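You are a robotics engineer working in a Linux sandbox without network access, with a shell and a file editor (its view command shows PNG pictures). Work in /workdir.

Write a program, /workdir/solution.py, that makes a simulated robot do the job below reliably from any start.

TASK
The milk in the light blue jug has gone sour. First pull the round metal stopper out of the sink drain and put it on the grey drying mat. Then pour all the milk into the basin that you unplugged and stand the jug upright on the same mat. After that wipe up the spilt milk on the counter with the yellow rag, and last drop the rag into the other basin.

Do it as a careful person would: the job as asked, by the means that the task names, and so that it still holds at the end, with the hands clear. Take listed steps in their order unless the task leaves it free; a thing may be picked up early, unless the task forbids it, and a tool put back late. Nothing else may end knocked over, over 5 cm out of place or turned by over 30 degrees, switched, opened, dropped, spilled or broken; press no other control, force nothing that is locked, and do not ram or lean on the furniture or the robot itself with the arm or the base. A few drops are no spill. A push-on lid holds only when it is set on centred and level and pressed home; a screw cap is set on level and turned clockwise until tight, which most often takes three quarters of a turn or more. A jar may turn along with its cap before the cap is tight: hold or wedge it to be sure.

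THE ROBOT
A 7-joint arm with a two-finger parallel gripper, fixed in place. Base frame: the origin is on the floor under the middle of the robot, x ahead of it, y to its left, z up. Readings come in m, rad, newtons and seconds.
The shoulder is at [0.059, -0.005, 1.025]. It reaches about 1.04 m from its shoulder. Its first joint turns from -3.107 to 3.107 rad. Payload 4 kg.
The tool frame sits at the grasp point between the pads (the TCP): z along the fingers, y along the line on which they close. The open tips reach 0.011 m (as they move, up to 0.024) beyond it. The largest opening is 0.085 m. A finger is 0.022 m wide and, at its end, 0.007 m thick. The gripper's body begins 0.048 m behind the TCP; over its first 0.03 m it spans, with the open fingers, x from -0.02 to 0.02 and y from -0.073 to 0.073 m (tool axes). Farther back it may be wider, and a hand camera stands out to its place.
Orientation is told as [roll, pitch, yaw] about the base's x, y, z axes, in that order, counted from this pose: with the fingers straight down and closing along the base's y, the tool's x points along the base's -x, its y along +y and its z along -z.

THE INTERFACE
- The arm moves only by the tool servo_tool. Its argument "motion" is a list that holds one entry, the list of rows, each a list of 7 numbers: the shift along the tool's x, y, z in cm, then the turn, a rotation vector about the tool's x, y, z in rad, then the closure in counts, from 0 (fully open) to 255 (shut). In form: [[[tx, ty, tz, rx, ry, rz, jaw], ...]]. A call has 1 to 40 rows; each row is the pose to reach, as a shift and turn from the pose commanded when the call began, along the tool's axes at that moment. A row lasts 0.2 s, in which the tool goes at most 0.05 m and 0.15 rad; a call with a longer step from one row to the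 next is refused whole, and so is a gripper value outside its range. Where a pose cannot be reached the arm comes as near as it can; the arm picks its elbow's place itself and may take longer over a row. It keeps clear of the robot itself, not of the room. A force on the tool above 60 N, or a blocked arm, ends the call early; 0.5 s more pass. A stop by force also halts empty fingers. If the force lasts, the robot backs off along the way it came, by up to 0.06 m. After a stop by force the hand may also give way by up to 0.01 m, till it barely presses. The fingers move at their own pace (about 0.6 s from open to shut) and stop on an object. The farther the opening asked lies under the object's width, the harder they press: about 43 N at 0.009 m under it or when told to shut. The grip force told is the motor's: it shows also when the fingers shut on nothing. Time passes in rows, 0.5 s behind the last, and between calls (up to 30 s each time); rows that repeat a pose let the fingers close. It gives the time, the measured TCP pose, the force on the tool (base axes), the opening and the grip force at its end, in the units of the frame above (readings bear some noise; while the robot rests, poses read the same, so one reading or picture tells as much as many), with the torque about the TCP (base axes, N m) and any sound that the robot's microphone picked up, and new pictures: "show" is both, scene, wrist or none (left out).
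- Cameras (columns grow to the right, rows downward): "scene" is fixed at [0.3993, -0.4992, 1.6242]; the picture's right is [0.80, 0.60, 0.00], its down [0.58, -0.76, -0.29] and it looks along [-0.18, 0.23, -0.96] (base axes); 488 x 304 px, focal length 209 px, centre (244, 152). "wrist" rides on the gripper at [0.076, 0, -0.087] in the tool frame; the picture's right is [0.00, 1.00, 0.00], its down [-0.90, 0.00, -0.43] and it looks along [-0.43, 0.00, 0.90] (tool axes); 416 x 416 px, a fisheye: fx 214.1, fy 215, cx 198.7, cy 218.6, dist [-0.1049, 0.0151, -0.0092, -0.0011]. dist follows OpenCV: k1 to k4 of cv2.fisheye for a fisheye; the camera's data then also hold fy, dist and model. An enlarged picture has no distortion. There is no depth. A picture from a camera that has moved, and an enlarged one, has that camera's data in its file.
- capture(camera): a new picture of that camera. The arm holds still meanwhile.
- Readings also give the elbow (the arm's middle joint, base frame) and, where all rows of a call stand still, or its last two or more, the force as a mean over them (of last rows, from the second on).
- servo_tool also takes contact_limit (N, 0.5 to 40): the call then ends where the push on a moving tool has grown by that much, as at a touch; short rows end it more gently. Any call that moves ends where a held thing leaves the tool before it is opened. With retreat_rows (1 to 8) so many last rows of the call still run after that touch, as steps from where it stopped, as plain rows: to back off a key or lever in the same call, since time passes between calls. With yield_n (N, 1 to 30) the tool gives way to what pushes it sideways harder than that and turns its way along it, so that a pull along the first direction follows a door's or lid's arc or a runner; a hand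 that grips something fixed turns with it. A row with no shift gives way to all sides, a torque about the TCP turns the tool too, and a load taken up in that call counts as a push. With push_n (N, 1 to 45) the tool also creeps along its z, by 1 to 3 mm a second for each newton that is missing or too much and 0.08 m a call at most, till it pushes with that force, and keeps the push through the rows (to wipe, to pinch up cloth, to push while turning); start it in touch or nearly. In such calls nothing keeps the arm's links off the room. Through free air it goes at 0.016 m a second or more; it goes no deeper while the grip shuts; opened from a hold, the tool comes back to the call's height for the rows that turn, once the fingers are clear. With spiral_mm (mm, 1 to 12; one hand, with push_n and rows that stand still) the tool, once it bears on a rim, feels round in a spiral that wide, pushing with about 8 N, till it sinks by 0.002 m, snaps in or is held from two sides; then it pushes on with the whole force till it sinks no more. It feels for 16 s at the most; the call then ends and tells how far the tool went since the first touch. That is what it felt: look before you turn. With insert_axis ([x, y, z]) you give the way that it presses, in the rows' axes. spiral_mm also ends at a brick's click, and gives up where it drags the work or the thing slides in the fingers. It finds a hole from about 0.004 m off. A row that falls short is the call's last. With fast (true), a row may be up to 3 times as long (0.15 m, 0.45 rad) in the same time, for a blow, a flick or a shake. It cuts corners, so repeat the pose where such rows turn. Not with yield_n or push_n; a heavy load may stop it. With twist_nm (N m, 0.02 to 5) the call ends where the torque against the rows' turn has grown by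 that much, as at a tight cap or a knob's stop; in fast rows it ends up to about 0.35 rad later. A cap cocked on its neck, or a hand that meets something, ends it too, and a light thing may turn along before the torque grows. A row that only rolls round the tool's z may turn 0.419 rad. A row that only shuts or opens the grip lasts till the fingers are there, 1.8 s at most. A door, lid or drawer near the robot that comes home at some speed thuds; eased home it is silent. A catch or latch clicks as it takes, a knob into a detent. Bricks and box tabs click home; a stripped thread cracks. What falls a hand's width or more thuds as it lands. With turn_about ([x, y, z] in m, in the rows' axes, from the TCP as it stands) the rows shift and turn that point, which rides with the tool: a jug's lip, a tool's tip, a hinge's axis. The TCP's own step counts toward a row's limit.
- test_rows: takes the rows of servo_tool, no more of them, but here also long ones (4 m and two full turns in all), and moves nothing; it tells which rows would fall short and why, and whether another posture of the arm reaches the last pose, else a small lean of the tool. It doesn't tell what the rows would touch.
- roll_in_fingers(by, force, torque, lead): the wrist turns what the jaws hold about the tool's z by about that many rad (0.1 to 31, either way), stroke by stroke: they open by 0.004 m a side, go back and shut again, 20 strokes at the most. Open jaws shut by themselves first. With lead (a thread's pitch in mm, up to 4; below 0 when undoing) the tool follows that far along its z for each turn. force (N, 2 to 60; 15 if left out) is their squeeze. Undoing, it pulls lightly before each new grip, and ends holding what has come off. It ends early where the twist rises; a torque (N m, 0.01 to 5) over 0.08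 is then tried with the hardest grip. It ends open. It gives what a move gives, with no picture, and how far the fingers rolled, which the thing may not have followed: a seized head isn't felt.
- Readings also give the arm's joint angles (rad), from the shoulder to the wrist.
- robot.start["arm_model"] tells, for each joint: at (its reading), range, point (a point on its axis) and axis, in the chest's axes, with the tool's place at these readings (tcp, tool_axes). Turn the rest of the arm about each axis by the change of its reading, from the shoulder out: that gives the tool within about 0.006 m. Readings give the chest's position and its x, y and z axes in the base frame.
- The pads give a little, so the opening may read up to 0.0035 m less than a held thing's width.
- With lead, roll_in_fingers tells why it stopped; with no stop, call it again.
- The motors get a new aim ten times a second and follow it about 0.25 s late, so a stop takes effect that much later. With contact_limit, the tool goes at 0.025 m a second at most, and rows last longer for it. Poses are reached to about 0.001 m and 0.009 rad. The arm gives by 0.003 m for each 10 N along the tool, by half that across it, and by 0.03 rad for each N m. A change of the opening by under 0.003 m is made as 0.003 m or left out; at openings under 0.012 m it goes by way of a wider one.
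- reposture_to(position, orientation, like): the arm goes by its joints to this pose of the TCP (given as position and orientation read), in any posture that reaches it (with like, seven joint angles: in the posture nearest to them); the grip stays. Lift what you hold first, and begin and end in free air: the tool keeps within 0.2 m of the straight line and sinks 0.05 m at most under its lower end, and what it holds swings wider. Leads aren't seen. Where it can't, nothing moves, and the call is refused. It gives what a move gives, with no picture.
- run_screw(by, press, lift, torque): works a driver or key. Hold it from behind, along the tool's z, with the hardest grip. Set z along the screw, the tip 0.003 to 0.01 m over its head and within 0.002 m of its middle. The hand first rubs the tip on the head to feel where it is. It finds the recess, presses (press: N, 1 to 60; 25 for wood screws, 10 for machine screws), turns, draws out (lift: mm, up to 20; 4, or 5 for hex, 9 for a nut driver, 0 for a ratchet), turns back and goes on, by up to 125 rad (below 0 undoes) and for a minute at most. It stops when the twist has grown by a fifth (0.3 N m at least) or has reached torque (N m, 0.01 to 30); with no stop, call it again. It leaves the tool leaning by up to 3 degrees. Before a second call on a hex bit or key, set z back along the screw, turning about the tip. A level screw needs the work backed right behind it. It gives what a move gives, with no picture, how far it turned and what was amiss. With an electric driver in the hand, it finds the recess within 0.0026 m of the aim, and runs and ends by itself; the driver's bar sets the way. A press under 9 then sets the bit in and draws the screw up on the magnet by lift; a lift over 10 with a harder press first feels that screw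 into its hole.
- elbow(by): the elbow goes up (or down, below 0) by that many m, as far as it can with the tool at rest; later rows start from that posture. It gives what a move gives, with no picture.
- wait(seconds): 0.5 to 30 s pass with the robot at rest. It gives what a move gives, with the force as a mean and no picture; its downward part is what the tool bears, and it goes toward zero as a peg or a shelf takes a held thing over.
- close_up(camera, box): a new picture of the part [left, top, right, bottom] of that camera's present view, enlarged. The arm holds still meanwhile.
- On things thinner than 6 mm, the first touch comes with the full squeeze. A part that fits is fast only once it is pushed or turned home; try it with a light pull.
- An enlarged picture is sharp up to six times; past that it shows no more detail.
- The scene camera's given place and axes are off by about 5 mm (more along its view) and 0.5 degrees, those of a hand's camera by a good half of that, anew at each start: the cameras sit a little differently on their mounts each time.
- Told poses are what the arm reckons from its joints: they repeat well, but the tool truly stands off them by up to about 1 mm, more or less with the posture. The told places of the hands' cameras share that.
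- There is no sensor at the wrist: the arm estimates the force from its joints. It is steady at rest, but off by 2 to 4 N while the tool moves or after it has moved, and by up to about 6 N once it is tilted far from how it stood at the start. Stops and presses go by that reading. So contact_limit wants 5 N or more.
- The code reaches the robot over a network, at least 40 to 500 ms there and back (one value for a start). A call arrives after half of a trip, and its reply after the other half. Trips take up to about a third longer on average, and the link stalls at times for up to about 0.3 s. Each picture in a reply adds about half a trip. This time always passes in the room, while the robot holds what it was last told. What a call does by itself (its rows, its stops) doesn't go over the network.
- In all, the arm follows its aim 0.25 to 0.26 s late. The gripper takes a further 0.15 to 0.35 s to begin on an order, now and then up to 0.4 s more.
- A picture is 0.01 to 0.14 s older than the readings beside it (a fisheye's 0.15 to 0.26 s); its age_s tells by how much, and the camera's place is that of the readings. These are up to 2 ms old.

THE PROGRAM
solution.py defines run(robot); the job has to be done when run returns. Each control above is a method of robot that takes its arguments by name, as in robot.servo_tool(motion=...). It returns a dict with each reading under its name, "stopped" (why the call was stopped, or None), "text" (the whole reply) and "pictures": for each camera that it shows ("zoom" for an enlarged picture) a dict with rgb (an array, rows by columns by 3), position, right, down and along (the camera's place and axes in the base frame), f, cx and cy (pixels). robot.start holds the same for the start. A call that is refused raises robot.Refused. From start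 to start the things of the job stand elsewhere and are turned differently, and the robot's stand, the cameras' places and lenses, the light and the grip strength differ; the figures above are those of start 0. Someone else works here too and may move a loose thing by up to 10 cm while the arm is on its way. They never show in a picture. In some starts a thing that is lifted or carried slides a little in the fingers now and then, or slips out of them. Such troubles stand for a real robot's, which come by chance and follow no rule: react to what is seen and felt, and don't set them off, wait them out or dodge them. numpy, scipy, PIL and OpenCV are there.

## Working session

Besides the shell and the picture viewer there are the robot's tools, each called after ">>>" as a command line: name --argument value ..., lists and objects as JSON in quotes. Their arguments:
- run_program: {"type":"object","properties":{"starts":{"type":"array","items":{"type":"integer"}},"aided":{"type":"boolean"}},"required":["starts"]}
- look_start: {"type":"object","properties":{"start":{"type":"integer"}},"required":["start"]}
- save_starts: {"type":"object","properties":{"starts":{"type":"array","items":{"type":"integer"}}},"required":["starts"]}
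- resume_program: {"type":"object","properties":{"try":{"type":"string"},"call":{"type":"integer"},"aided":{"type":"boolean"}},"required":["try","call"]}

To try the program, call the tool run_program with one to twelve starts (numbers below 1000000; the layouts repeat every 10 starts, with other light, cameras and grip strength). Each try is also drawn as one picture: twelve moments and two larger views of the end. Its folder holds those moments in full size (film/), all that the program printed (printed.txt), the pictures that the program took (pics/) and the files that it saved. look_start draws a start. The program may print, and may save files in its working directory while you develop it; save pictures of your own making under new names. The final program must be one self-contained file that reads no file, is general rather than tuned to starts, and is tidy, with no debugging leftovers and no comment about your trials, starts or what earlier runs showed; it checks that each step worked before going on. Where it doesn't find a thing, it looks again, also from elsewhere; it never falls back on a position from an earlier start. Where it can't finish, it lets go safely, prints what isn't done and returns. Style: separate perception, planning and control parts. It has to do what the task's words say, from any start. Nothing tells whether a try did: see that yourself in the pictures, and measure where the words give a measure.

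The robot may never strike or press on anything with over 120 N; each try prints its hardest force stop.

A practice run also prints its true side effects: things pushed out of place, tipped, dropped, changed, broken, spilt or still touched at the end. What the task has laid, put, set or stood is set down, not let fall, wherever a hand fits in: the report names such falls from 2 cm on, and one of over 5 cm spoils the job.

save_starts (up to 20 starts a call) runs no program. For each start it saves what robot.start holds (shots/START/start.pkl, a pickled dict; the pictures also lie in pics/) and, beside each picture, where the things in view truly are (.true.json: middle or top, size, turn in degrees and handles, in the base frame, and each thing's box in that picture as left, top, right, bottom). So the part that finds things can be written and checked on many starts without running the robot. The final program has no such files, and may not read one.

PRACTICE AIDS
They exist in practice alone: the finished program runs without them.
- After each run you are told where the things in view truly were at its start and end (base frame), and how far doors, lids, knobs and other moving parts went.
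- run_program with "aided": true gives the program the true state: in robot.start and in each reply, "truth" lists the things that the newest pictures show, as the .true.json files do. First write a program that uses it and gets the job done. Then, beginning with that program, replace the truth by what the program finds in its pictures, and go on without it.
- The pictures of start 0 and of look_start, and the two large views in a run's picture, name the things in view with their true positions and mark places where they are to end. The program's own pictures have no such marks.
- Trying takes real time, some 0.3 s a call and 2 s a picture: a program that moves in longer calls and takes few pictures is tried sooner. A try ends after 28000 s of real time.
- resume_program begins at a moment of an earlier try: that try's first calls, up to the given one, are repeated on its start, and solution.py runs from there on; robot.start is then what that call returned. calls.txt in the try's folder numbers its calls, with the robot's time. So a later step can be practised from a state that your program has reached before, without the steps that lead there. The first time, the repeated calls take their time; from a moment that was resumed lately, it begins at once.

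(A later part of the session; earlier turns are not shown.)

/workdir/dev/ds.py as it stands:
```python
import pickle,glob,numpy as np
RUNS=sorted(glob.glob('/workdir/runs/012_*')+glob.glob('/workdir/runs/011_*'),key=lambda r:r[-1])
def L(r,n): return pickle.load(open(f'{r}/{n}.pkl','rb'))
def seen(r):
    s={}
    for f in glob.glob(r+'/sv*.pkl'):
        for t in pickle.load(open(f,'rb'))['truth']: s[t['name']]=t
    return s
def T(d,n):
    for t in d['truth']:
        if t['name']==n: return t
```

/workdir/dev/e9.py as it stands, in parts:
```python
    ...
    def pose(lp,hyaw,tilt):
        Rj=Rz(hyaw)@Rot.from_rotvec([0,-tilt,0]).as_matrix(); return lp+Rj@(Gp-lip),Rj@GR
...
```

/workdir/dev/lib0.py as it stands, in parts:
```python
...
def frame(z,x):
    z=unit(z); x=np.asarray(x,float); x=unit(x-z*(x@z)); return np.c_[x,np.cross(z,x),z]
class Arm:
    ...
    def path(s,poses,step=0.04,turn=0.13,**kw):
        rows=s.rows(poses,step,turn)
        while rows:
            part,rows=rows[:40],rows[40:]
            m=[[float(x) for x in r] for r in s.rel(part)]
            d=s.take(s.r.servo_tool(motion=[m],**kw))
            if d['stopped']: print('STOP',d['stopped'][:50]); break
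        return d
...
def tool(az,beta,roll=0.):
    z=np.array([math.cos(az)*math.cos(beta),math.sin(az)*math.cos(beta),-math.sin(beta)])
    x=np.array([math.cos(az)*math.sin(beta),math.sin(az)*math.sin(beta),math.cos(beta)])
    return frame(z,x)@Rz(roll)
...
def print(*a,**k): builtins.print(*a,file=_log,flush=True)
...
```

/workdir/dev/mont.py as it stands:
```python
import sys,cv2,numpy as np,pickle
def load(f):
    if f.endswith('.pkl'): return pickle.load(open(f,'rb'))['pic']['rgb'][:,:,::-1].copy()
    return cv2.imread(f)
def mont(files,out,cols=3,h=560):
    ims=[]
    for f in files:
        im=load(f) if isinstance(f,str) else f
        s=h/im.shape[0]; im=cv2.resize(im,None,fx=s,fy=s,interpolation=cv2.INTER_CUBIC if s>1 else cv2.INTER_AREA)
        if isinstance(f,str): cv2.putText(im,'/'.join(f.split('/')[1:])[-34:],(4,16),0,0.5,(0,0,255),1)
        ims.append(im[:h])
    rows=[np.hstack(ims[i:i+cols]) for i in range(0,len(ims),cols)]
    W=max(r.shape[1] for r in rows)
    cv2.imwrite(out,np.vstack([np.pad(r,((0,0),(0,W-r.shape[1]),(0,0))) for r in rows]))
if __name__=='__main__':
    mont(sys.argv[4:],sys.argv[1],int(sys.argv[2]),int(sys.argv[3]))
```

```bash
mkdir -p /workdir/src && cd /workdir && cat > src/a_head.py <<'E'
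"""Unplug the sink, pour the sour milk away, wipe the counter and drop the rag in the other basin.

The file has three parts. Perception finds the things in wrist-camera pictures, planning turns
what was found into tool poses, and control moves the arm and checks every step.
Lengths are in metres and angles in radians, in the robot's base frame.
"""
import itertools
import math
from collections import namedtuple
from math import radians

import cv2
import numpy as np
from scipy import ndimage, optimize, spatial
from scipy.spatial.transform import Rotation

UP = np.array([0.0, 0.0, 1.0])
FINGERS_DOWN = np.diag([-1.0, 1.0, -1.0])

# Shapes of the things that are handled.
DRAIN_RADIUS = 0.044
STOPPER_RADIUS = 0.039
KNOB_WIDTH = 0.021
JUG_HEIGHT = 0.119
JUG_WALL = ((0.004, 0.040), (0.015, 0.0445), (0.03, 0.046), (0.05, 0.0445), (0.07, 0.0415),
            (0.085, 0.0405), (0.1, 0.0415), (0.11, 0.043), (JUG_HEIGHT, 0.0445))  # height, radius
JUG_LIP = np.array([-0.058, 0.0, JUG_HEIGHT])  # jug frame: x towards the handle, origin under the axis
HANDLE_PATH = ((0.046, 0.096), (0.06, 0.096), (0.069, 0.093), (0.073, 0.085), (0.073, 0.042),
               (0.069, 0.031), (0.06, 0.026), (0.05, 0.025))  # x, z
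HANDLE_BAR = np.array([0.073, 0.0, 0.064])
HANDLE_WIDTH = 0.011


class Pose(namedtuple('Pose', 'p R')):
    """A position and a rotation matrix."""

    def __matmul__(self, other):
        return Pose(self.p + self.R @ other.p, self.R @ other.R)

    def inverse(self):
        return Pose(-self.R.T @ self.p, self.R.T)

    def apply(self, points):
        return np.asarray(points, float) @ self.R.T + self.p

    def shifted(self, by):
        return Pose(self.p + by, self.R)

    @property
    def yaw(self):
        return bearing(self.R[:, 0])

    @property
    def tilt(self):
        return math.acos(min(1.0, self.R[2, 2]))


class Unfinished(Exception):
    """A step could not be done."""


def turn(vector):
    return Rotation.from_rotvec(np.asarray(vector, float)).as_matrix()


def turn_vector(matrix):
    return Rotation.from_matrix(matrix).as_rotvec()


def heading(angle):
    return np.array([math.cos(angle), math.sin(angle), 0.0])


def bearing(vector):
    return math.atan2(vector[1], vector[0])


def wrap(angle):
    return (angle + math.pi) % (2 * math.pi) - math.pi


def at_height(point, z):
    return np.array([point[0], point[1], z])


def apart(a, b):
    """Horizontal distance."""
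    return math.hypot(a[0] - b[0], a[1] - b[1])


def upright(point, yaw=0.0):
    return Pose(np.asarray(point, float), turn(UP * yaw))


E
cat > src/b_view.py <<'E'
# --------------------------------------------------------------------------------------------------
# Perception
# --------------------------------------------------------------------------------------------------

class Camera:
    """A fisheye or pinhole camera at a known pose."""

    def __init__(self, picture, pose=None):
        axes = np.array([picture[k] for k in ('right', 'down', 'along')], float).T
        self.pose = pose or Pose(np.array(picture['position'], float), turn(turn_vector(axes)))
        self.focal = np.array([picture['f'], picture.get('fy', picture['f'])], float)
        self.centre = np.array([picture['cx'], picture['cy']], float) - 0.5
        self.dist = picture['dist'] if picture.get('model') == 'fisheye' else None
        self.shape = picture['rgb'].shape[:2]

    def _distort(self, angle):
        square = angle * angle
        k = self.dist
        return angle * (1 + square * (k[0] + square * (k[1] + square * (k[2] + square * k[3]))))

    def project(self, points):
        local = (np.asarray(points, float) - self.pose.p) @ self.pose.R
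        off = np.hypot(local[..., 0], local[..., 1]) + 1e-9
        angle = np.minimum(np.arctan2(off, local[..., 2]), 1.35)
        radius = np.tan(angle) if self.dist is None else self._distort(angle)
        return self.centre + self.focal * local[..., :2] * (radius / off)[..., None]

    def rays(self, pixels):
        flat = (np.asarray(pixels, float) - self.centre) / self.focal
        radius = np.hypot(flat[..., 0], flat[..., 1]) + 1e-9
        if self.dist is None:
            angle = np.arctan(radius)
        else:
            table = np.linspace(0, 1.35, 300)
            angle = np.interp(radius, self._distort(table), table)
        across = flat * (np.sin(angle) / radius)[..., None]
        return np.concatenate([across, np.cos(angle)[..., None]], -1) @ self.pose.R.T

    def on_plane(self, pixels, z):
        rays = self.rays(pixels)
        return self.pose.p + rays * ((z - self.pose.p[2]) / np.minimum(rays[..., 2:], -0.05))


def hand_parts(opening):
    """Convex pieces of the gripper, as points in the tool frame."""
    gap, reach = opening / 2, 0.014 * math.sqrt(max(0.0, 1 - opening / 0.086))
    tip, root = (gap + 0.004, 0.009 + reach), (gap + 0.009, -0.027 + reach)
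    knee, knuckle, hinge = (gap + 0.024, -0.04 + reach), (0.06 + 0.2 * gap, -0.078), (0.012, -0.07)
    links = ((tip, root, 0.007), (root, knee, 0.011), (knee, knuckle, 0.011), (root, hinge, 0.012),
             ((0.0, -0.09), knuckle, 0.012))
    parts = [np.array([(x, y, z) for x in (-0.022, 0.034) for y in (-0.04, 0.04) for z in (-0.066, -0.08)])]
    for side, (a, b, thick) in itertools.product((-1, 1), links):
        parts.append(np.array([(x, side * (y + dy), z + dz) for y, z in (a, b) for x in (-0.013, 0.015)
                               for dy in (-thick, thick) for dz in (-0.004, 0.004)]))
    return parts


class View(Camera):
    """A wrist picture, with the pixels that show the room rather than the hand or the lens rim."""

    def __init__(self, picture, tool, opening, white=(1.0, 1.0, 1.0)):
        super().__init__(picture)
        self.raw = picture['rgb'].astype(np.float32)
        rows, columns = np.indices(self.shape)
        off_axis = self.rays(np.dstack([columns, rows])) @ self.pose.R[:, 2]
        usable = (off_axis > math.cos(radians(58))).astype(np.uint8)
        for part in hand_parts(opening):
            hull = cv2.convexHull(self.project(tool.apply(part)).astype(np.int32))
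            cv2.fillConvexPoly(usable, hull, 0)
        self.usable = usable.astype(np.float32)
        self.balance(white)

    def balance(self, white):
        self.rgb = self.raw / np.float32(white)

    def sample(self, image, points):
        """Values of an image of this view at a two-dimensional array of room points."""
        pixels = self.project(points).astype(np.float32)
        return cv2.remap(image, pixels[..., 0], pixels[..., 1], cv2.INTER_LINEAR)

    def top_down(self, grid):
        """The picture as it lies on a grid, and the cells that it shows."""
        both = self.sample(np.dstack([self.rgb, self.usable]), grid.points)
        return both[..., :3], both[..., 3] > 0.99


class Grid:
    """Square cells on a level plane."""

    def __init__(self, centre, half, cell, yaw=0.0):
        self.cell = cell
        steps = np.arange(-round(half / cell), round(half / cell) + 1) * cell
        x, y = np.meshgrid(steps, steps, indexing='ij')
        self.points = upright(centre, yaw).apply(np.dstack([x, y, 0 * x]))


def blur(image, sigma):
    return cv2.GaussianBlur(image.astype(np.float32), (0, 0), sigma)


def disc(radius):
    size = 2 * max(1, round(radius)) + 1
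    return cv2.getStructuringElement(cv2.MORPH_ELLIPSE, (size, size))


def morph(mask, operation, radius):
    return cv2.morphologyEx(mask.astype(np.uint8), operation, disc(radius)) > 0


def border(mask, near, far):
    """The band of pixels from near to far outside a mask."""
    distance = cv2.distanceTransform((~mask).astype(np.uint8), cv2.DIST_L2, 3)
    return (distance > near) & (distance <= far)


def blobs(mask, least=1):
    """Connected parts of a mask, the largest first."""
    count, labels, stats, _ = cv2.connectedComponentsWithStats(mask.astype(np.uint8))
    areas = stats[:, cv2.CC_STAT_AREA]
    return [labels == i for i in sorted(range(1, count), key=lambda i: -areas[i]) if areas[i] >= least]


def pixels_of(mask):
    return np.argwhere(mask)[:, ::-1].astype(float)


def brightness(rgb):
    return rgb.mean(-1) + 4.0


def tint(rgb, sigma=1.0):
    """Logarithms of red over green and of blue over green."""
    log = np.log(blur(rgb, sigma) + 6.0)
    return log[..., 0] - log[..., 1], log[..., 2] - log[..., 1]


def grain(rgb, sigma):
    """Local strength of fine texture."""
    log = np.log(brightness(rgb) + 6.0)
    return blur(np.abs(blur(log, 0.35 * sigma) - blur(log, sigma)), sigma)


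def meeting_point(origins, directions):
    """The point nearest to some rays, and its largest distance from them."""
    across = [np.eye(3) - np.outer(d, d) for d in directions]
    point = np.linalg.lstsq(sum(across), sum(a @ o for a, o in zip(across, origins)), rcond=None)[0]
    return point, max(np.linalg.norm(a @ (point - o)) for a, o in zip(across, origins))


E
cat > src/c_room.py <<'E'
def find_counter_height(views):
    """The height at which the stone's pattern lines up between neighbouring views."""
    def pattern(view, grid):
        rgb, seen = view.top_down(grid)
        log = np.log(brightness(rgb))
        return blur(log, 0.8) - blur(log, 2.5), seen

    def agreement(z):
        total = 0.0
        for a, b in zip(views, views[1:]):
            grid = Grid(at_height((a.pose.p + b.pose.p) / 2, z), 0.24, 0.004)
            (first, seen_a), (second, seen_b) = pattern(a, grid), pattern(b, grid)
            match = blur(first * second, 5) / np.sqrt(blur(first ** 2, 5) * blur(second ** 2, 5) + 2e-6)
            total += np.sum(np.maximum(match - 0.5, 0)[seen_a & seen_b])
        return total

    top = min(view.pose.p[2] for view in views)
    rough = max(np.arange(top - 0.56, top - 0.24, 0.005), key=agreement)
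    return float(max(rough + np.arange(-0.004, 0.0045, 0.001), key=agreement))


Drain = namedtuple('Drain', 'point shine white')


def dark_spots(view):
    """Round dark spots in plain bright surroundings: (ray, angular width, shine, surrounding colour)."""
    grey = blur(brightness(view.raw), 0.8)
    ground = cv2.morphologyEx(grey, cv2.MORPH_CLOSE, disc(24))
    dark = ndimage.binary_fill_holes(morph(grey < 0.55 * ground, cv2.MORPH_CLOSE, 1))
    spots = []
    for blob in blobs(morph(dark, cv2.MORPH_OPEN, 4), 100):
        if blob.sum() > 2000 or view.usable[blob].min() < 1:
            continue
        ring = border(blob, 6, 11) & (view.usable > 0)
        pixels = pixels_of(blob)
        short, long = 4 * np.sqrt(np.linalg.eigvalsh(np.cov(pixels.T)))
        if ring.sum() < 100 or short < 0.5 * long or blob.sum() < 0.9 * math.pi * short * long / 4:
            continue
        colour = np.median(view.raw[ring], 0) + 1
        level = np.median(grey[ring])
        if np.percentile(grey[ring], 20) > 0.6 * level and colour.min() > 0.5 * colour.max() and level > 50:
            rays = view.rays(pixels)
            ray = rays.mean(0) / np.linalg.norm(rays.mean(0))
            width = 4 * math.sqrt(np.linalg.eigvalsh(np.cov(rays.T))[-1])
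            spots.append((ray, width, np.percentile(grey[blob], 60) / level, colour / colour[1]))
    return spots


def find_drains(views, counter):
    """Drains, as dark spots of the right size that several views place below the counter."""
    spots = [(view.pose.p, *spot) for view in views for spot in dark_spots(view)]

    def shows(spot, point):
        origin, ray, width = spot[:3]
        miss = np.linalg.norm(np.cross(point - origin, ray))
        return miss < 0.02 and 0.065 < width * np.linalg.norm(point - origin) < 0.135

    groups = []
    for a, b in itertools.combinations(spots, 2):
        if np.linalg.norm(a[0] - b[0]) > 0.08:
            point, _ = meeting_point([a[0], b[0]], [a[1], b[1]])
            if 0.09 < counter - point[2] < 0.28 and shows(a, point) and shows(b, point):
                groups.append([spot for spot in spots if shows(spot, point)])
    drains = []
    for group in sorted(groups, key=len, reverse=True):
        origins, rays, _, shines, colours = zip(*group)
        point, _ = meeting_point(origins, rays)
        if all(apart(point, drain.point) > 0.2 for drain in drains):
            drains.append(Drain(point, np.median(shines), np.median(colours, 0)))
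    return drains[:2]


def find_circle(view, guess, radius, search):
    """Centre of the best level circle of this radius near a point, and how complete its edge is."""
    grid = Grid(guess, search + radius + 0.008, 0.001 if search < 0.1 else 0.002)
    rgb, seen = view.top_down(grid)
    log = blur(np.log(brightness(rgb) + 10), 1.0)
    slope = np.gradient(log, axis=0) + 1j * np.gradient(log, axis=1)
    direction = morph(seen, cv2.MORPH_ERODE, 3) * slope ** 2 / (np.abs(slope) ** 2 + 0.02 ** 2)
    steps = np.arange(-round(radius / grid.cell) - 3, round(radius / grid.cell) + 4)
    offset = steps[:, None] + 1j * steps[None, :]
    ring = np.exp(-(np.abs(offset) - radius / grid.cell) ** 2 / 1.5)
    kernel = ring / ring.sum() * np.exp(2j * np.angle(offset))
    score = sum(cv2.filter2D(np.float32(part(direction)), -1, np.float32(part(kernel)),
                             borderType=cv2.BORDER_CONSTANT) for part in (np.real, np.imag))
    score[np.linalg.norm(grid.points - guess, axis=-1) > search] = -1
    best = np.unravel_index(np.argmax(score), score.shape)
    return grid.points[best], float(score[best])


def find_round_thing(view, guess, radius, search, depth):
    """Like find_circle, but the height is also found, within depth of the guess, from the circle's size."""
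    def along_sight(point, z):
        return view.on_plane(view.project(point), z)

    heights = guess[2] + np.arange(-depth, depth + 1e-6, 0.004)
    point, _ = max((find_circle(view, along_sight(guess, z), radius, search) for z in heights),
                   key=lambda found: found[1])
    heights = point[2] + np.arange(-0.004, 0.0045, 0.001)
    return max((find_circle(view, along_sight(point, z), radius, 0.003) for z in heights),
               key=lambda found: found[1])


def surface_votes(views, grid, test):
    """For each cell, how many views show it and how many of these pass a test on (rgb, seen, stone)."""
    shown, passed = np.zeros((2, *grid.points.shape[:2]), int)
    for view in views:
        rgb, seen = view.top_down(grid)
        sight = grid.points - view.pose.p
        seen &= np.hypot(sight[..., 0], sight[..., 1]) < -1.4 * sight[..., 2]
        red, blue = tint(rgb, 0.006 / grid.cell)
        stone = seen & (grain(rgb, 0.008 / grid.cell) > 0.03) & (blue < red - 0.2)
        if stone.sum() > 100:
            shown += seen
            passed += test(rgb, seen, stone) & seen
    return shown, passed


E
cat > dev/pv.py <<'E'
import sys,importlib,types,glob,time,pickle
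sys.path.insert(0,'/workdir/dev')
from ds import *
from mont import mont
src=''.join(open(f).read() for f in sorted(glob.glob('/workdir/src/[a-z]_*.py')))
exec(compile(src,'sol','exec'),globals())
np.set_printoptions(precision=3,suppress=True,linewidth=200)
def V(r,n,w=0.085,white=(1,1,1)):
    d=L(r,n); return View(d['pic'],Pose(d['p'],d['R']),w,white)
def SV(r): return [V(r,f'sv{a}') for a in (-60,-20,20,60,90)]
def bgr(x): return np.clip(x,0,255).astype(np.uint8)[:,:,::-1].copy()
def outline(im,mask,c=(0,0,255)):
    cs,_=cv2.findContours(mask.astype(np.uint8),cv2.RETR_LIST,cv2.CHAIN_APPROX_NONE); cv2.drawContours(im,cs,-1,c,1); return im
E
cat > dev/t1.py <<'E'
from pv import *
ims=[]
for n,w in (('sv20',0.085),('jg0',0.027),('jh1',0.011),('st2z',0.048)):
    v=V(RUNS[1],n,w); ims.append(outline(bgr(v.rgb),v.usable>0))
mont(ims,'/workdir/v/a.png',4,380)
for r in RUNS:
    t=time.time(); vs=SV(r); z=find_counter_height(vs); t1=time.time()-t; s=seen(r); dr=find_drains(vs,z)
    print(r[-1],round(z,4),round(t1,1),[len(dark_spots(v)) for v in vs],[(min(((d.point-s[n]['centre'])*[1,1,0]+UP*d.point[2] for n in ('sink stopper','disposer sink')),key=lambda e:np.hypot(*e[:2])),round(float(d.shine),2),d.white) for d in dr])
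E
cd dev && python3 t1.py
```

```text
0 0.9227 3.0 [4, 4, 1, 0, 0] []
1 0.9207 2.9 [1, 5, 3, 5, 1] [(array([0.004, 0.006, 0.737]), 0.16, array([0.978, 1.   , 0.937], dtype=float32))]
2 0.9182 2.8 [5, 6, 2, 0, 0] [(array([ 0.003, -0.004,  0.738]), 0.45, array([1.052, 1.   , 0.873], dtype=float32))]
3 0.9204 2.7 [2, 6, 5, 1, 1] [(array([-0.004,  0.001,  0.744]), 0.16, array([1.028, 1.   , 0.941], dtype=float32)), (array([-0.004, -0.002,  0.745]), 0.46, array([1.06 , 1.   , 0.895], dtype=float32))]
4 0.9173 1.9 [6, 3, 0, 1, 1] []
5 0.9194 1.9 [0, 2, 3, 2, 1] [(array([0.004, 0.002, 0.741]), 0.53, array([1.063, 1.   , 0.898], dtype=float32)), (array([ 0.007, -0.006,  0.733]), 0.12, array([1.055, 1.   , 0.902], dtype=float32))]
6 0.9051 1.9 [6, 0, 0, 2, 0] []
7 0.9144 1.9 [1, 4, 0, 0, 0] [(array([0.   , 0.002, 0.742]), 0.14, array([1.148, 1.   , 0.84 ], dtype=float32))]
8 0.9071 1.9 [1, 3, 4, 3, 0] [(array([ 0.006, -0.007,  0.729]), 0.14, array([1.038, 1.   , 0.913], dtype=float32))]
9 0.9138 1.9 [3, 7, 6, 0, 1] [(array([ 0.001, -0.002,  0.74 ]), 0.13, array([1.039, 1.   , 0.89 ], dtype=float32))]
```

View /workdir/v/a.png

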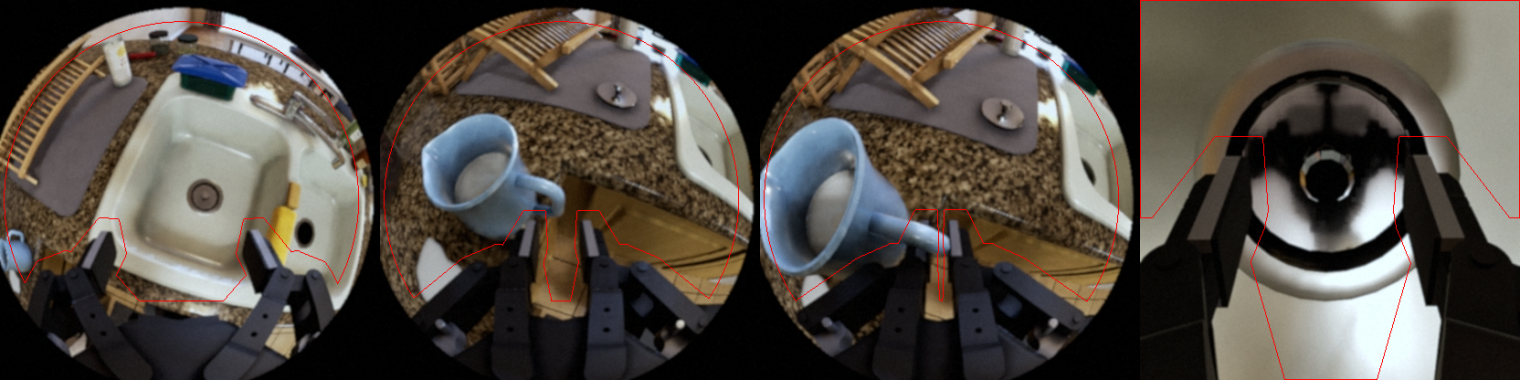

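```bash
cd /workdir && python3 - <<'E'
s=open('src/b_view.py').read()
s=s.replace("knee, knuckle, hinge = (gap + 0.024, -0.04 + reach), (0.06 + 0.2 * gap, -0.078), (0.012, -0.07)","knee, knuckle, hinge = (gap + 0.02, -0.042 + reach), (0.054 + 0.25 * gap, -0.08), (0.012, -0.07)")
s=s.replace("tip, root = (gap + 0.004, 0.009 + reach), (gap + 0.009, -0.027 + reach)","tip, root = (gap + 0.004, 0.007 + reach), (gap + 0.007, -0.027 + reach)")
s=s.replace("(root, knee, 0.011), (knee, knuckle, 0.011), (root, hinge, 0.012)","(root, knee, 0.01), (knee, knuckle, 0.01), (root, hinge, 0.012)")
s=s.replace("for x in (-0.013, 0.015)","for x in (-0.013, 0.014)")
open('src/b_view.py','w').write(s)
E
cat > src/d_things.py <<'E'
def find_mat(views, grid):
    """The cells of a grid where bare mat shows: a smooth, dull, purplish grey area in the stone."""
    def is_mat(rgb, seen, stone):
        red, blue = tint(rgb, 0.005 / grid.cell)
        light = blur(brightness(rgb), 0.005 / grid.cell) / np.median(brightness(rgb)[stone])
        smooth = grain(rgb, 0.008 / grid.cell) < 0.03
        return smooth & (red + blue > 0.07) & (red - blue < 0.42) & (red > -0.03) & (0.55 < light) & (light < 2.6)

    shown, passed = surface_votes(views, grid, is_mat)
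    mask = (passed >= min(2, len(views))) & (passed >= 0.4 * shown)
    mask = morph(morph(mask, cv2.MORPH_CLOSE, 0.008 / grid.cell), cv2.MORPH_OPEN, 0.025 / grid.cell)
    found = blobs(mask, 0.02 / grid.cell ** 2)
    return morph(found[0], cv2.MORPH_DILATE, 0.008 / grid.cell) if found else None


def find_spills(views, grid, least=3e-4):
    """Points of each white patch that lies on the stone in the views that show it, the largest first."""
    def is_milk(rgb, seen, stone):
        red, blue = tint(rgb, 0.002 / grid.cell)
        level = np.median(brightness(rgb)[stone])
        white = (blur(brightness(rgb), 0.002 / grid.cell) > 1.7 * level) & (red - blue < 0.22) & (blue - red < 0.4)
        milk = np.zeros_like(seen)
        for blob in blobs(morph(white & seen, cv2.MORPH_OPEN, 0.004 / grid.cell), least / grid.cell ** 2):
            around = border(blob, 0.015 / grid.cell, 0.04 / grid.cell) & seen
            if blob.sum() * grid.cell ** 2 < 0.04 and around.any() and stone[around].mean() > 0.45:
                milk |= blob
        return milk

    shown, passed = surface_votes(views, grid, is_milk)
    mask = (passed >= np.clip(shown, 1, 2)) & (passed >= 0.55 * shown) & (shown >= min(2, len(views)))
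    return [grid.points[blob] for blob in blobs(mask, least / grid.cell ** 2)]


def yellow_patches(view):
    """Masks of strongly yellow patches; wood and tiles are redder or paler."""
    red, blue = tint(view.rgb)
    yellow = (blue < -0.55) & (red < -0.3 * blue) & (red > -0.05) & (brightness(view.rgb) > 45) & (view.usable > 0)
    patches = blobs(morph(morph(yellow, cv2.MORPH_CLOSE, 1), cv2.MORPH_OPEN, 2), 120)
    return [patch for patch in patches if np.median(blue[patch]) < -0.68]


def find_rag(views, counter):
    """Points on top of the rag, from yellow patches that agree between views on a level near the counter."""
    masks = []
    for view in views:
        masks.append(sum(yellow_patches(view), np.zeros(view.shape, np.float32)))
    best, best_score = None, 0
    middle = np.mean([view.pose.p for view in views], 0)
    for z in counter + np.arange(-0.19, 0.05, 0.01):
        grid = Grid(at_height(middle, z), 0.9, 0.008)
        shown = sum(view.sample(view.usable, grid.points) for view in views)
        yellow = sum(view.sample(mask, grid.points) for view, mask in zip(views, masks))
        for blob in blobs((yellow > 1.5) & (yellow > 0.55 * shown), 0.002 / grid.cell ** 2)[:1]:
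            halo = morph(blob, cv2.MORPH_DILATE, 6)
            score = np.sum(yellow[blob] ** 2) / np.sum((yellow * shown)[halo])
            if score > best_score:
                best, best_score = grid.points[blob], score
    return best


E
cat > dev/t2.py <<'E'
from pv import *
ims=[]
for r in RUNS:
    vs=SV(r); s=seen(r); w=np.median([sp[3] for v in vs for sp in dark_spots(v) if sp[3].min()>0.7],0)
    for v in vs: v.balance(w)
    ky=radians(s['washing-up sink']['yaw']); st=np.array(s['sink stopper']['centre']); K=upright(st*[1,1,0],ky)
    g=Grid(K.apply([-0.15,0.25,0.917]),0.6,0.004,ky); t=time.time()
    m=find_mat(vs,g); sp=find_spills(vs,g); t1=time.time(); rag=find_rag(vs,0.917); t2=time.time()
    acc=np.zeros((*g.points.shape[:2],3)); n=np.zeros(g.points.shape[:2])+1e-6
    for v in vs:
        rgb,se=v.top_down(g); wt=se/(0.01+np.linalg.norm((g.points-v.pose.p)[...,:2],axis=-1))**4; acc+=rgb*wt[...,None]; n+=wt
    im=bgr(acc/n[...,None])
    if m is not None:
        outline(im,m); P=K.inverse().apply(g.points[m]); c=K.inverse().apply(s['drying mat']['centre'])-[0.235,0.225,0]
        e=np.percentile(P[:,:2],1,axis=0)-c[:2]
    else: e=None
    for x in sp:
        ij=((upright(g.points[0,0],ky).inverse().apply(x))[:,:2]/g.cell).round().astype(int); mm=np.zeros(n.shape,bool); mm[ij[:,0],ij[:,1]]=1; outline(im,mm,(0,255,0))
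    print(r[-1],w,'mat',e,'spills',[(K.inverse().apply(x.mean(0))[:2],round(len(x)*0.16)) for x in sp],'rag',None if rag is None else (K.inverse().apply(rag.mean(0)),round(len(rag)*0.64)),round(t1-t,1),round(t2-t1,1))
    ims.append(im[::-1,::-1].copy())
mont(ims,'/workdir/v/a.png',5,301)
E
cd dev && python3 t2.py
```

```text
0 [1.107 1.    0.857] mat [0.046 0.001] spills [] rag (array([-0.083, -0.195,  0.917]), 72) 0.3 0.7
1 [1.109 1.    0.911] mat [0.012 0.012] spills [(array([-0.535,  0.499]), 64)] rag (array([-0.042, -0.189,  0.907]), 48) 0.3 1.0
2 [1.097 1.    0.868] mat [0.018 0.01 ] spills [] rag (array([-0.082, -0.201,  0.907]), 93) 0.3 1.0
3 [1.146 1.    0.899] mat [0.017 0.006] spills [(array([-0.529,  0.496]), 68), (array([-0.217,  0.393]), 22), (array([-0.12 ,  0.385]), 8)] rag (array([-0.084, -0.193,  0.917]), 95) 0.3 1.0
4 [1.084 1.    0.849] mat [0.012 0.012] spills [(array([-0.528,  0.525]), 18)] rag (array([-0.064, -0.19 ,  0.917]), 59) 0.3 1.0
5 [1.063 1.    0.898] mat [0.015 0.016] spills [(array([-0.53 ,  0.503]), 67), (array([-0.356,  0.521]), 27), (array([-0.73 ,  0.272]), 18), (array([-0.341,  0.634]), 4)] rag (array([-0.036, -0.191,  0.917]), 29) 0.3 1.0
6 [1.009 1.    0.891] mat [0.04  0.008] spills [] rag (array([-0.039, -0.196,  0.907]), 36) 0.3 1.0
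7 [1.161 1.    0.817] mat [0.017 0.005] spills [(array([-0.398,  0.601]), 35), (array([-0.456,  0.642]), 18)] rag (array([-0.081, -0.192,  0.917]), 74) 0.3 1.0
8 [1.113 1.    0.872] mat [0.021 0.008] spills [(array([-0.525,  0.499]), 55)] rag (array([-0.047, -0.198,  0.907]), 46) 0.3 1.0
9 [1.138 1.    0.778] mat [0.117 0.005] spills [(array([0.215, 0.422]), 24)] rag (array([-0.066, -0.195,  0.917]), 60) 0.3 1.0
```

View /workdir/v/a.png

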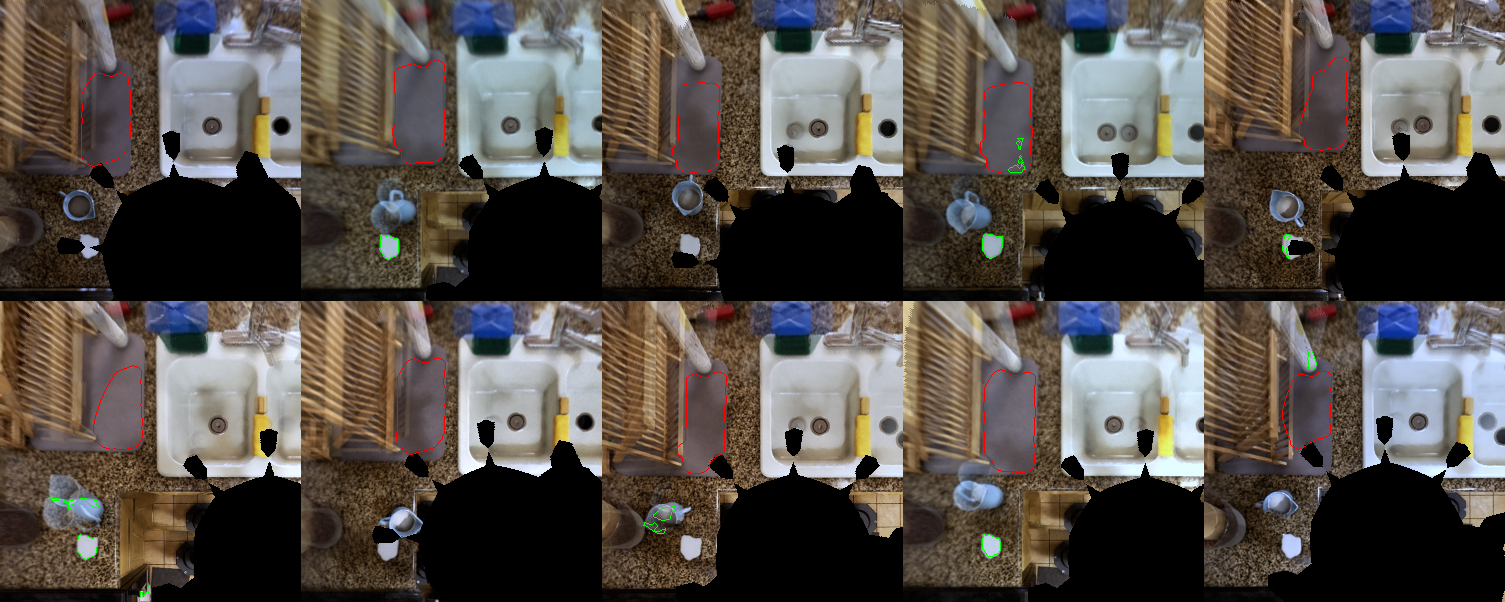

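```bash
cd /workdir && cat > src/e_jug.py <<'E'
def jug_mesh():
    """Corner points (faces x 4 x 3) of the jug's wall, spout, mouth and handle in the jug frame."""
    def faces(net):
        return np.stack([net[:-1, :-1], net[:-1, 1:], net[1:, 1:], net[1:, :-1]], 2).reshape(-1, 4, 3)

    angles = np.linspace(-math.pi, math.pi, 61)
    heights, radii = np.array(JUG_WALL).T[..., None]
    spout = np.clip(1 - (math.pi - np.abs(angles)) / radians(38), 0, 1) ** 1.4
    radii = radii + (-JUG_LIP[0] - radii[-1]) * spout * np.clip((heights - 0.07) / (JUG_HEIGHT - 0.07), 0, 1) ** 2
    wall = np.dstack([radii * np.cos(angles), radii * np.sin(angles), heights + 0 * angles])
    wall = np.concatenate([wall, wall[-1:] * UP])
    path = np.array([(x, 0.0, z) for x, z in HANDLE_PATH])
    outward = np.cross(np.gradient(path, axis=0), [0, 1, 0])
    outward /= np.linalg.norm(outward, axis=1, keepdims=True)
    around = np.linspace(0, 2 * math.pi, 11)[:, None]
    tube = path[:, None] + HANDLE_WIDTH / 2 * (outward[:, None] * np.cos(around) + np.sin(around) * [0, 1, 0])
    return np.concatenate([faces(wall), faces(tube)])


JUG_MESH = jug_mesh()
JugFit = namedtuple('JugFit', 'pose quality')


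def blueness(view):
    rgb = blur(view.rgb, 1.0)
    return (rgb[..., 2] - rgb[..., 0]) / (rgb[..., 2] + rgb[..., 0] + 40)


def jug_candidates(views, centre, half, counter, count=3):
    """Places on the counter over which the views show a light blue ring of the jug's size."""
    grid = Grid(at_height(centre, counter + JUG_HEIGHT), half, 0.004)
    steps = np.arange(-18, 19) * grid.cell
    distance = np.hypot(*np.meshgrid(steps, steps))
    rim, outside = np.float32(abs(distance - 0.04) < 0.004), np.float32(abs(distance - 0.06) < 0.008)
    total, weight = np.zeros((2, *grid.points.shape[:2]))
    for view in views:
        blue = blueness(view)
        light_blue = view.sample(np.clip(blue - 0.03, 0, 0.2) * (blue < 0.33) * view.usable, grid.points)
        seen = view.sample(view.usable, grid.points)
        share, around = (cv2.filter2D(seen, -1, k / k.sum()) for k in (rim, outside))
        total += cv2.filter2D(light_blue, -1, rim / rim.sum())
        total -= cv2.filter2D(light_blue, -1, outside / outside.sum()) * share / np.maximum(around, 0.3)
        weight += share
    score = total / (weight + 0.5)
    places = []
    while len(places) < count and score.max() > 0.008:
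        best = grid.points[np.unravel_index(np.argmax(score), score.shape)]
        places.append(at_height(best, counter))
        score[np.linalg.norm(grid.points - best, axis=-1) < 0.06] = 0
    return places


def jug_outline(view, pose):
    """The jug's visible outline at a pose: pixels, outward normals and the jug points behind them."""
    corners = view.project(pose.apply(JUG_MESH))
    mask = np.zeros((2 * view.shape[0], 2 * view.shape[1]), np.uint8)
    for face in np.round((2 * corners + 0.5) * 8).astype(np.int32):
        cv2.fillConvexPoly(mask, face, 1, cv2.LINE_8, 3)
    soft = blur(cv2.resize(np.float32(mask), view.shape[::-1], interpolation=cv2.INTER_AREA), 1.2)
    edge = (soft > 0.5) & ~morph(soft > 0.5, cv2.MORPH_ERODE, 1) & morph(view.usable, cv2.MORPH_ERODE, 2)
    edge[:3] = edge[-3:] = edge[:, :3] = edge[:, -3:] = False
    slope = np.dstack(np.gradient(soft)[::-1])[edge]
    steepness = np.maximum(np.linalg.norm(slope, axis=1, keepdims=True), 0.05)
    normals = -slope / steepness
    pixels = pixels_of(edge) + normals * ((soft[edge][:, None] - 0.5) / steepness - 0.25)
    nearest = spatial.cKDTree(corners.reshape(-1, 2)).query(pixels)[1]
    return pixels, normals, JUG_MESH.reshape(-1, 3)[nearest]


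def blue_edges(blue, pixels, normals, reach, width):
    """Along each normal: the offset of the strongest step from blue to not blue, and its height."""
    offsets = np.arange(-reach - 3 * width, reach + 3 * width + 0.01, 0.5)
    line = np.float32(pixels[:, None] + normals[:, None] * offsets[:, None])
    profile = cv2.remap(blue, line[..., 0], line[..., 1], cv2.INTER_LINEAR, borderMode=cv2.BORDER_REPLICATE)
    step = -5 * width * ndimage.gaussian_filter1d(profile, 2 * width, axis=1, order=1)
    inside = ndimage.shift(ndimage.gaussian_filter1d(profile, width, axis=1), (0, 3 * width), order=0, mode='nearest')
    step *= np.clip((inside + 0.08) / 0.12, 0, 1)
    best = np.argmax(step * np.exp(-0.5 * (offsets / reach) ** 2) * (np.abs(offsets) <= reach), axis=1)
    return offsets[best], step[np.arange(len(best)), best]


def refine_jug(view, pose, reaches, may_tilt=False):
    """Fit the jug's outline to the blue edges, searching within each reach in turn."""
    blue = blueness(view)
    middle = UP * JUG_HEIGHT * 0.7

    def changed(start, x):
        rotation = turn(np.r_[x[4:], x[3]] if may_tilt else UP * x[3]) @ start.R
        return Pose(start.apply(middle) + x[:3] - rotation @ middle, rotation)

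    quality = 0.0
    for reach in reaches:
        scale = view.focal[0] / np.linalg.norm(pose.apply(middle) - view.pose.p)
        pixels, normals, points = jug_outline(view, pose)
        if len(pixels) < 0.12 * scale:
            return JugFit(pose, 0.0)
        offsets, steps = blue_edges(blue, pixels, normals, max(2.0, reach * scale), max(1.0, 0.0006 * scale))
        weights = np.clip(steps / 0.12, 0, 1) * (steps > 0.03)
        before = view.project(pose.apply(points))
        spread = np.array([0.01, 0.01, 0.004, 0.2, 0.1, 0.1][:6 if may_tilt else 4])

        def misfit(x):
            moved = view.project(changed(pose, x).apply(points)) - before
            return (np.sum(moved * normals, 1) - offsets) / scale

        x = optimize.least_squares(lambda x: np.r_[weights * misfit(x), 0.001 * x / spread], 0 * spread,
                                   loss='cauchy', f_scale=0.15 * reach + 0.0002, x_scale=spread, max_nfev=15).x
        quality = float(np.mean((np.abs(misfit(x)) < 0.0012) & (steps > 0.04)))
        pose = changed(pose, x)
    return JugFit(pose, quality)


def fit_standing_jug(view, place):
    """The pose of a jug that stands near a place, with its handle in any direction."""
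    blue = blur(blueness(view), 1.0)
    rim = refine_jug(view, upright(place, bearing(view.pose.p - place)), (0.012, 0.006)).pose
    marks = np.array([(x, 0, 0.098) for x in (0.056, 0.061, 0.066, 0.071)] + [(0.073, 0, 0.08), (0.073, 0, 0.06)]
                     + [(x, 0, JUG_HEIGHT) for x in (-0.049, -0.051, -0.053)] * 2)
    yaws = np.radians(np.arange(0, 360, 3))
    points = np.array([upright(rim.p, yaw).apply(marks) for yaw in yaws])
    seen = view.sample(view.usable, points)
    score = np.sum(view.sample(np.clip(blue, -0.1, 0.1), points) * seen, 1)
    score = ndimage.gaussian_filter1d(score, 1, mode='wrap') - ndimage.gaussian_filter1d(score, 7, mode='wrap')
    peaks = np.flatnonzero(score == ndimage.maximum_filter1d(score, 15, mode='wrap'))
    fits = [refine_jug(view, upright(rim.p, yaws[i]), (0.006, 0.004, 0.003))
            for i in sorted(peaks, key=lambda i: -score[i])[:3]]
    return max(fits, key=lambda fit: fit.quality)


E
cat >> dev/pv.py <<'E'
def jt(d):
    J=T(d,'milk jug')
    if J is None: return None
    y=radians(J['yaw']); p=np.array(J['centre'])-0.011*heading(y); p[2]=J['foot_top_z'][0]; return upright(p,y)
def white_of(r):
    s=seen(r); st=np.array(s['sink stopper']['centre']); v=V(r,'st0'); a=np.linspace(0,6.28,60)
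    c=np.median(v.sample(v.raw,(st+0.08*np.c_[np.cos(a),np.sin(a),0*a])[None])[0],0); return c/c[1]
def draw_jug(v,pose,im=None):
    im=bgr(v.rgb*1.3) if im is None else im
    for u in jug_outline(v,pose)[0][::2]: im[int(round(u[1])),int(round(u[0]))]=(0,0,255)
    return im
E
cat > dev/t3.py <<'E'
from pv import *
ims=[]
for r in RUNS:
    w=white_of(r); vs=SV(r)
    for v in vs: v.balance(w)
    t0=jt(L(r,'jl0')); c=jug_candidates(vs,np.array([0.3,0,0]),0.9,0.915); print(r[-1],w,'survey',[round(apart(x,t0.p),3) for x in c])
    for n in ('jl0','jl1','jl2','jp0','jg0','je'):
        try: d=L(r,n)
        except: continue
        op={'jl':0.048 if n=='jl0' else 0.035,'jp':0.035,'jg':0.027,'je':0.027}[n[:2]]
        tr=jt(d); v=V(r,n,op,w); z=V(r,n+'z',op,w); t=time.time()
        c=jug_candidates([v],tr.p,0.16,0.915)
        if not c: print('   ',n,'no candidate'); continue
        f=fit_standing_jug(z,c[0]); e=upright([0,0,0],tr.yaw).inverse().apply(f.pose.p-tr.p)
        print('   ',n,'cand %.3f'%apart(c[0],tr.p),'err',(f.pose.p-tr.p)*1000//0.1/10,'yaw %.1f'%np.degrees(wrap(f.pose.yaw-tr.yaw)),'q %.2f'%f.quality,'t %.1f'%(time.time()-t))
        if r[-1] in '157' and n!='jl2': ims.append(draw_jug(z,f.pose))
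mont(ims,'/workdir/v/a.png',5,310)
E
cd dev && python3 t3.py
```

```text
0 [1.078 1.    0.928] survey [0.008, 0.734, 0.773]
    jl0 cand 0.009 err [-3.3 -3.2 -2. ] yaw -0.5 q 0.97 t 0.2
    jl1 cand 0.006 err [-2.7 -3.5 -2.2] yaw 0.1 q 0.81 t 0.2
    jp0 cand 0.004 err [2.7 1.7 1.9] yaw -0.4 q 0.91 t 0.1
    jg0 cand 0.008 err [-7.3 -0.9  2.8] yaw -0.1 q 0.95 t 0.1
    je cand 0.004 err [-5.2 -2.  -3.4] yaw -0.2 q 0.92 t 0.2
1 [0.996 1.    0.919] survey [0.007, 0.622, 0.761]
    jl0 cand 0.004 err [-2.2  0.2 -2.8] yaw -0.1 q 0.86 t 0.2
    jl1 cand 0.004 err [-1.2  0.4 -1.6] yaw 0.1 q 0.88 t 0.2
    jp0 cand 0.009 err [ 0.1 -1.2  0.3] yaw 2.5 q 0.93 t 0.1
    jg0 cand 0.006 err [-1.3 -0.2  2.1] yaw 0.9 q 0.87 t 0.1
    je cand 0.004 err [-1.   0.6 -2.9] yaw 0.4 q 0.81 t 0.2
2 [1.052 1.    0.886] survey [0.002, 0.714, 0.614]
    jl0 cand 0.004 err [ 1.9 -1.2 -2.3] yaw -0.4 q 0.88 t 0.2
    jl1 cand 0.004 err [ 1.7 -1.4 -1.4] yaw -1.2 q 0.87 t 0.2
    jp0 cand 0.009 err [ 0.3  0.5 -0.4] yaw 0.8 q 0.90 t 0.1
    jg0 cand 0.006 err [-1.3 -2.1  3.1] yaw -1.1 q 0.96 t 0.1
    je cand 0.000 err [ 0.6 -2.5 -3.4] yaw -1.3 q 1.00 t 0.1
3 [1.036 1.    0.929] survey [0.011, 0.814, 0.756]
    jl0 cand 0.004 err [ 1.3 -2.8 -2. ] yaw -0.4 q 0.88 t 0.1
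    jl1 cand 0.004 err [ 2.1 -2.  -2.1] yaw 0.5 q 0.84 t 0.2
    jp0 cand 0.008 err [2.1 2.3 1.9] yaw 0.8 q 0.94 t 0.1
    jg0 cand 0.006 err [-2.4 -3.3  3.2] yaw 0.6 q 0.85 t 0.1
    je cand 0.004 err [ 1.3 -3.1 -2.1] yaw -0.3 q 0.83 t 0.1
4 [1.085 1.    0.842] survey [0.004, 0.623, 0.723]
    jl0 cand 0.000 err [ 1.8  1.2 -4.7] yaw 0.1 q 0.84 t 0.2
    jl1 cand 0.000 err [ 2.1  1.5 -5.1] yaw -0.8 q 0.90 t 0.2
    jp0 cand 0.006 err [-0.3 -2.5 -4.5] yaw -0.1 q 0.64 t 0.1
    jg0 cand 0.004 err [ 2.4  0.7 -0.6] yaw -0.6 q 0.89 t 0.1
    je cand 0.000 err [ 2.4  1.  -6.1] yaw 0.3 q 0.79 t 0.2
5 [1.072 1.    0.855] survey [0.001, 0.718, 0.077]
    jl0 cand 0.000 err [ 2.   2.9 -0.5] yaw 0.7 q 0.91 t 0.2
    jl1 cand 0.000 err [ 0.3  3.3 -1.1] yaw 0.1 q 0.93 t 0.2
    jp0 cand 0.004 err [ 1.9  1.4 -0.4] yaw 0.9 q 0.69 t 0.1
    jg0 cand 0.004 err [0.1 1.8 2.2] yaw -0.1 q 0.96 t 0.1
    je cand 0.004 err [ 1.5  1.9 -2.1] yaw -0.6 q 0.95 t 0.1
6 [0.985 1.    0.923] survey [0.007, 0.67, 0.729]
    jl0 cand 0.000 err [  4.1   3.1 -10.4] yaw -0.4 q 0.95 t 0.2
    jl1 cand 0.000 err [ 4.2  3.7 -9.7] yaw -0.4 q 0.98 t 0.2
    jl2 cand 0.000 err [ 4.6  4.  -9.6] yaw -0.3 q 0.92 t 0.2
    jp0 cand 0.011 err [  0.4  -1.6 -10.6] yaw -0.2 q 0.76 t 0.1
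    jg0 cand 0.013 err [ 5.9 -0.6 -4. ] yaw -0.5 q 0.93 t 0.1
    je cand 0.004 err [  4.4   0.5 -14. ] yaw -0.6 q 0.88 t 0.1
7 [1.158 1.    0.837] survey [0.006, 0.842, 0.777]
    jl0 cand 0.006 err [-2.  -1.1 -5.7] yaw 0.3 q 0.78 t 0.2
    jg0 cand 0.009 err [-3.   0.3 -2.2] yaw 0.2 q 0.94 t 0.1
    je cand 0.006 err [-2.  -1.  -8.6] yaw -1.0 q 0.97 t 0.1
8 [1.044 1.    0.918] survey [0.679, 0.014, 0.695]
    jl0 cand 0.006 err [ 3.6  0.9 -7.8] yaw 0.0 q 0.93 t 0.2
    jl1 cand 0.004 err [ 3.8  2.1 -9. ] yaw 0.5 q 0.91 t 0.2
    jl2 cand 0.004 err [ 3.3  1.3 -9.1] yaw -0.3 q 0.88 t 0.2
    jp0 cand 0.000 err [ 3.  -3.6 -9.8] yaw -0.2 q 0.73 t 0.1
    jg0 cand 0.012 err [ 4.3 -1.8 -4.5] yaw -0.0 q 0.91 t 0.1
    je cand 0.000 err [ 3.7  0.6 -9. ] yaw -0.1 q 0.82 t 0.1
9 [1.046 1.    0.896] survey [0.006, 0.722, 0.765]
    jl0 cand 0.006 err [ 4.4  0.3 -5.3] yaw 0.4 q 0.93 t 0.1
    jl1 cand 0.006 err [ 4.2  1.  -5.4] yaw 0.0 q 0.91 t 0.2
    jl2 cand 0.006 err [ 4.3  1.2 -5.4] yaw 0.1 q 0.92 t 0.2
    jp0 cand 0.000 err [ 6.2  2.  -4.4] yaw 0.9 q 0.77 t 0.1
    jg0 cand 0.008 err [ 2.8 -0.6 -2.2] yaw 0.7 q 0.97 t 0.1
    je cand 0.017 err [-21.   20.7  61.1] yaw -111.9 q 0.36 t 0.1
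```

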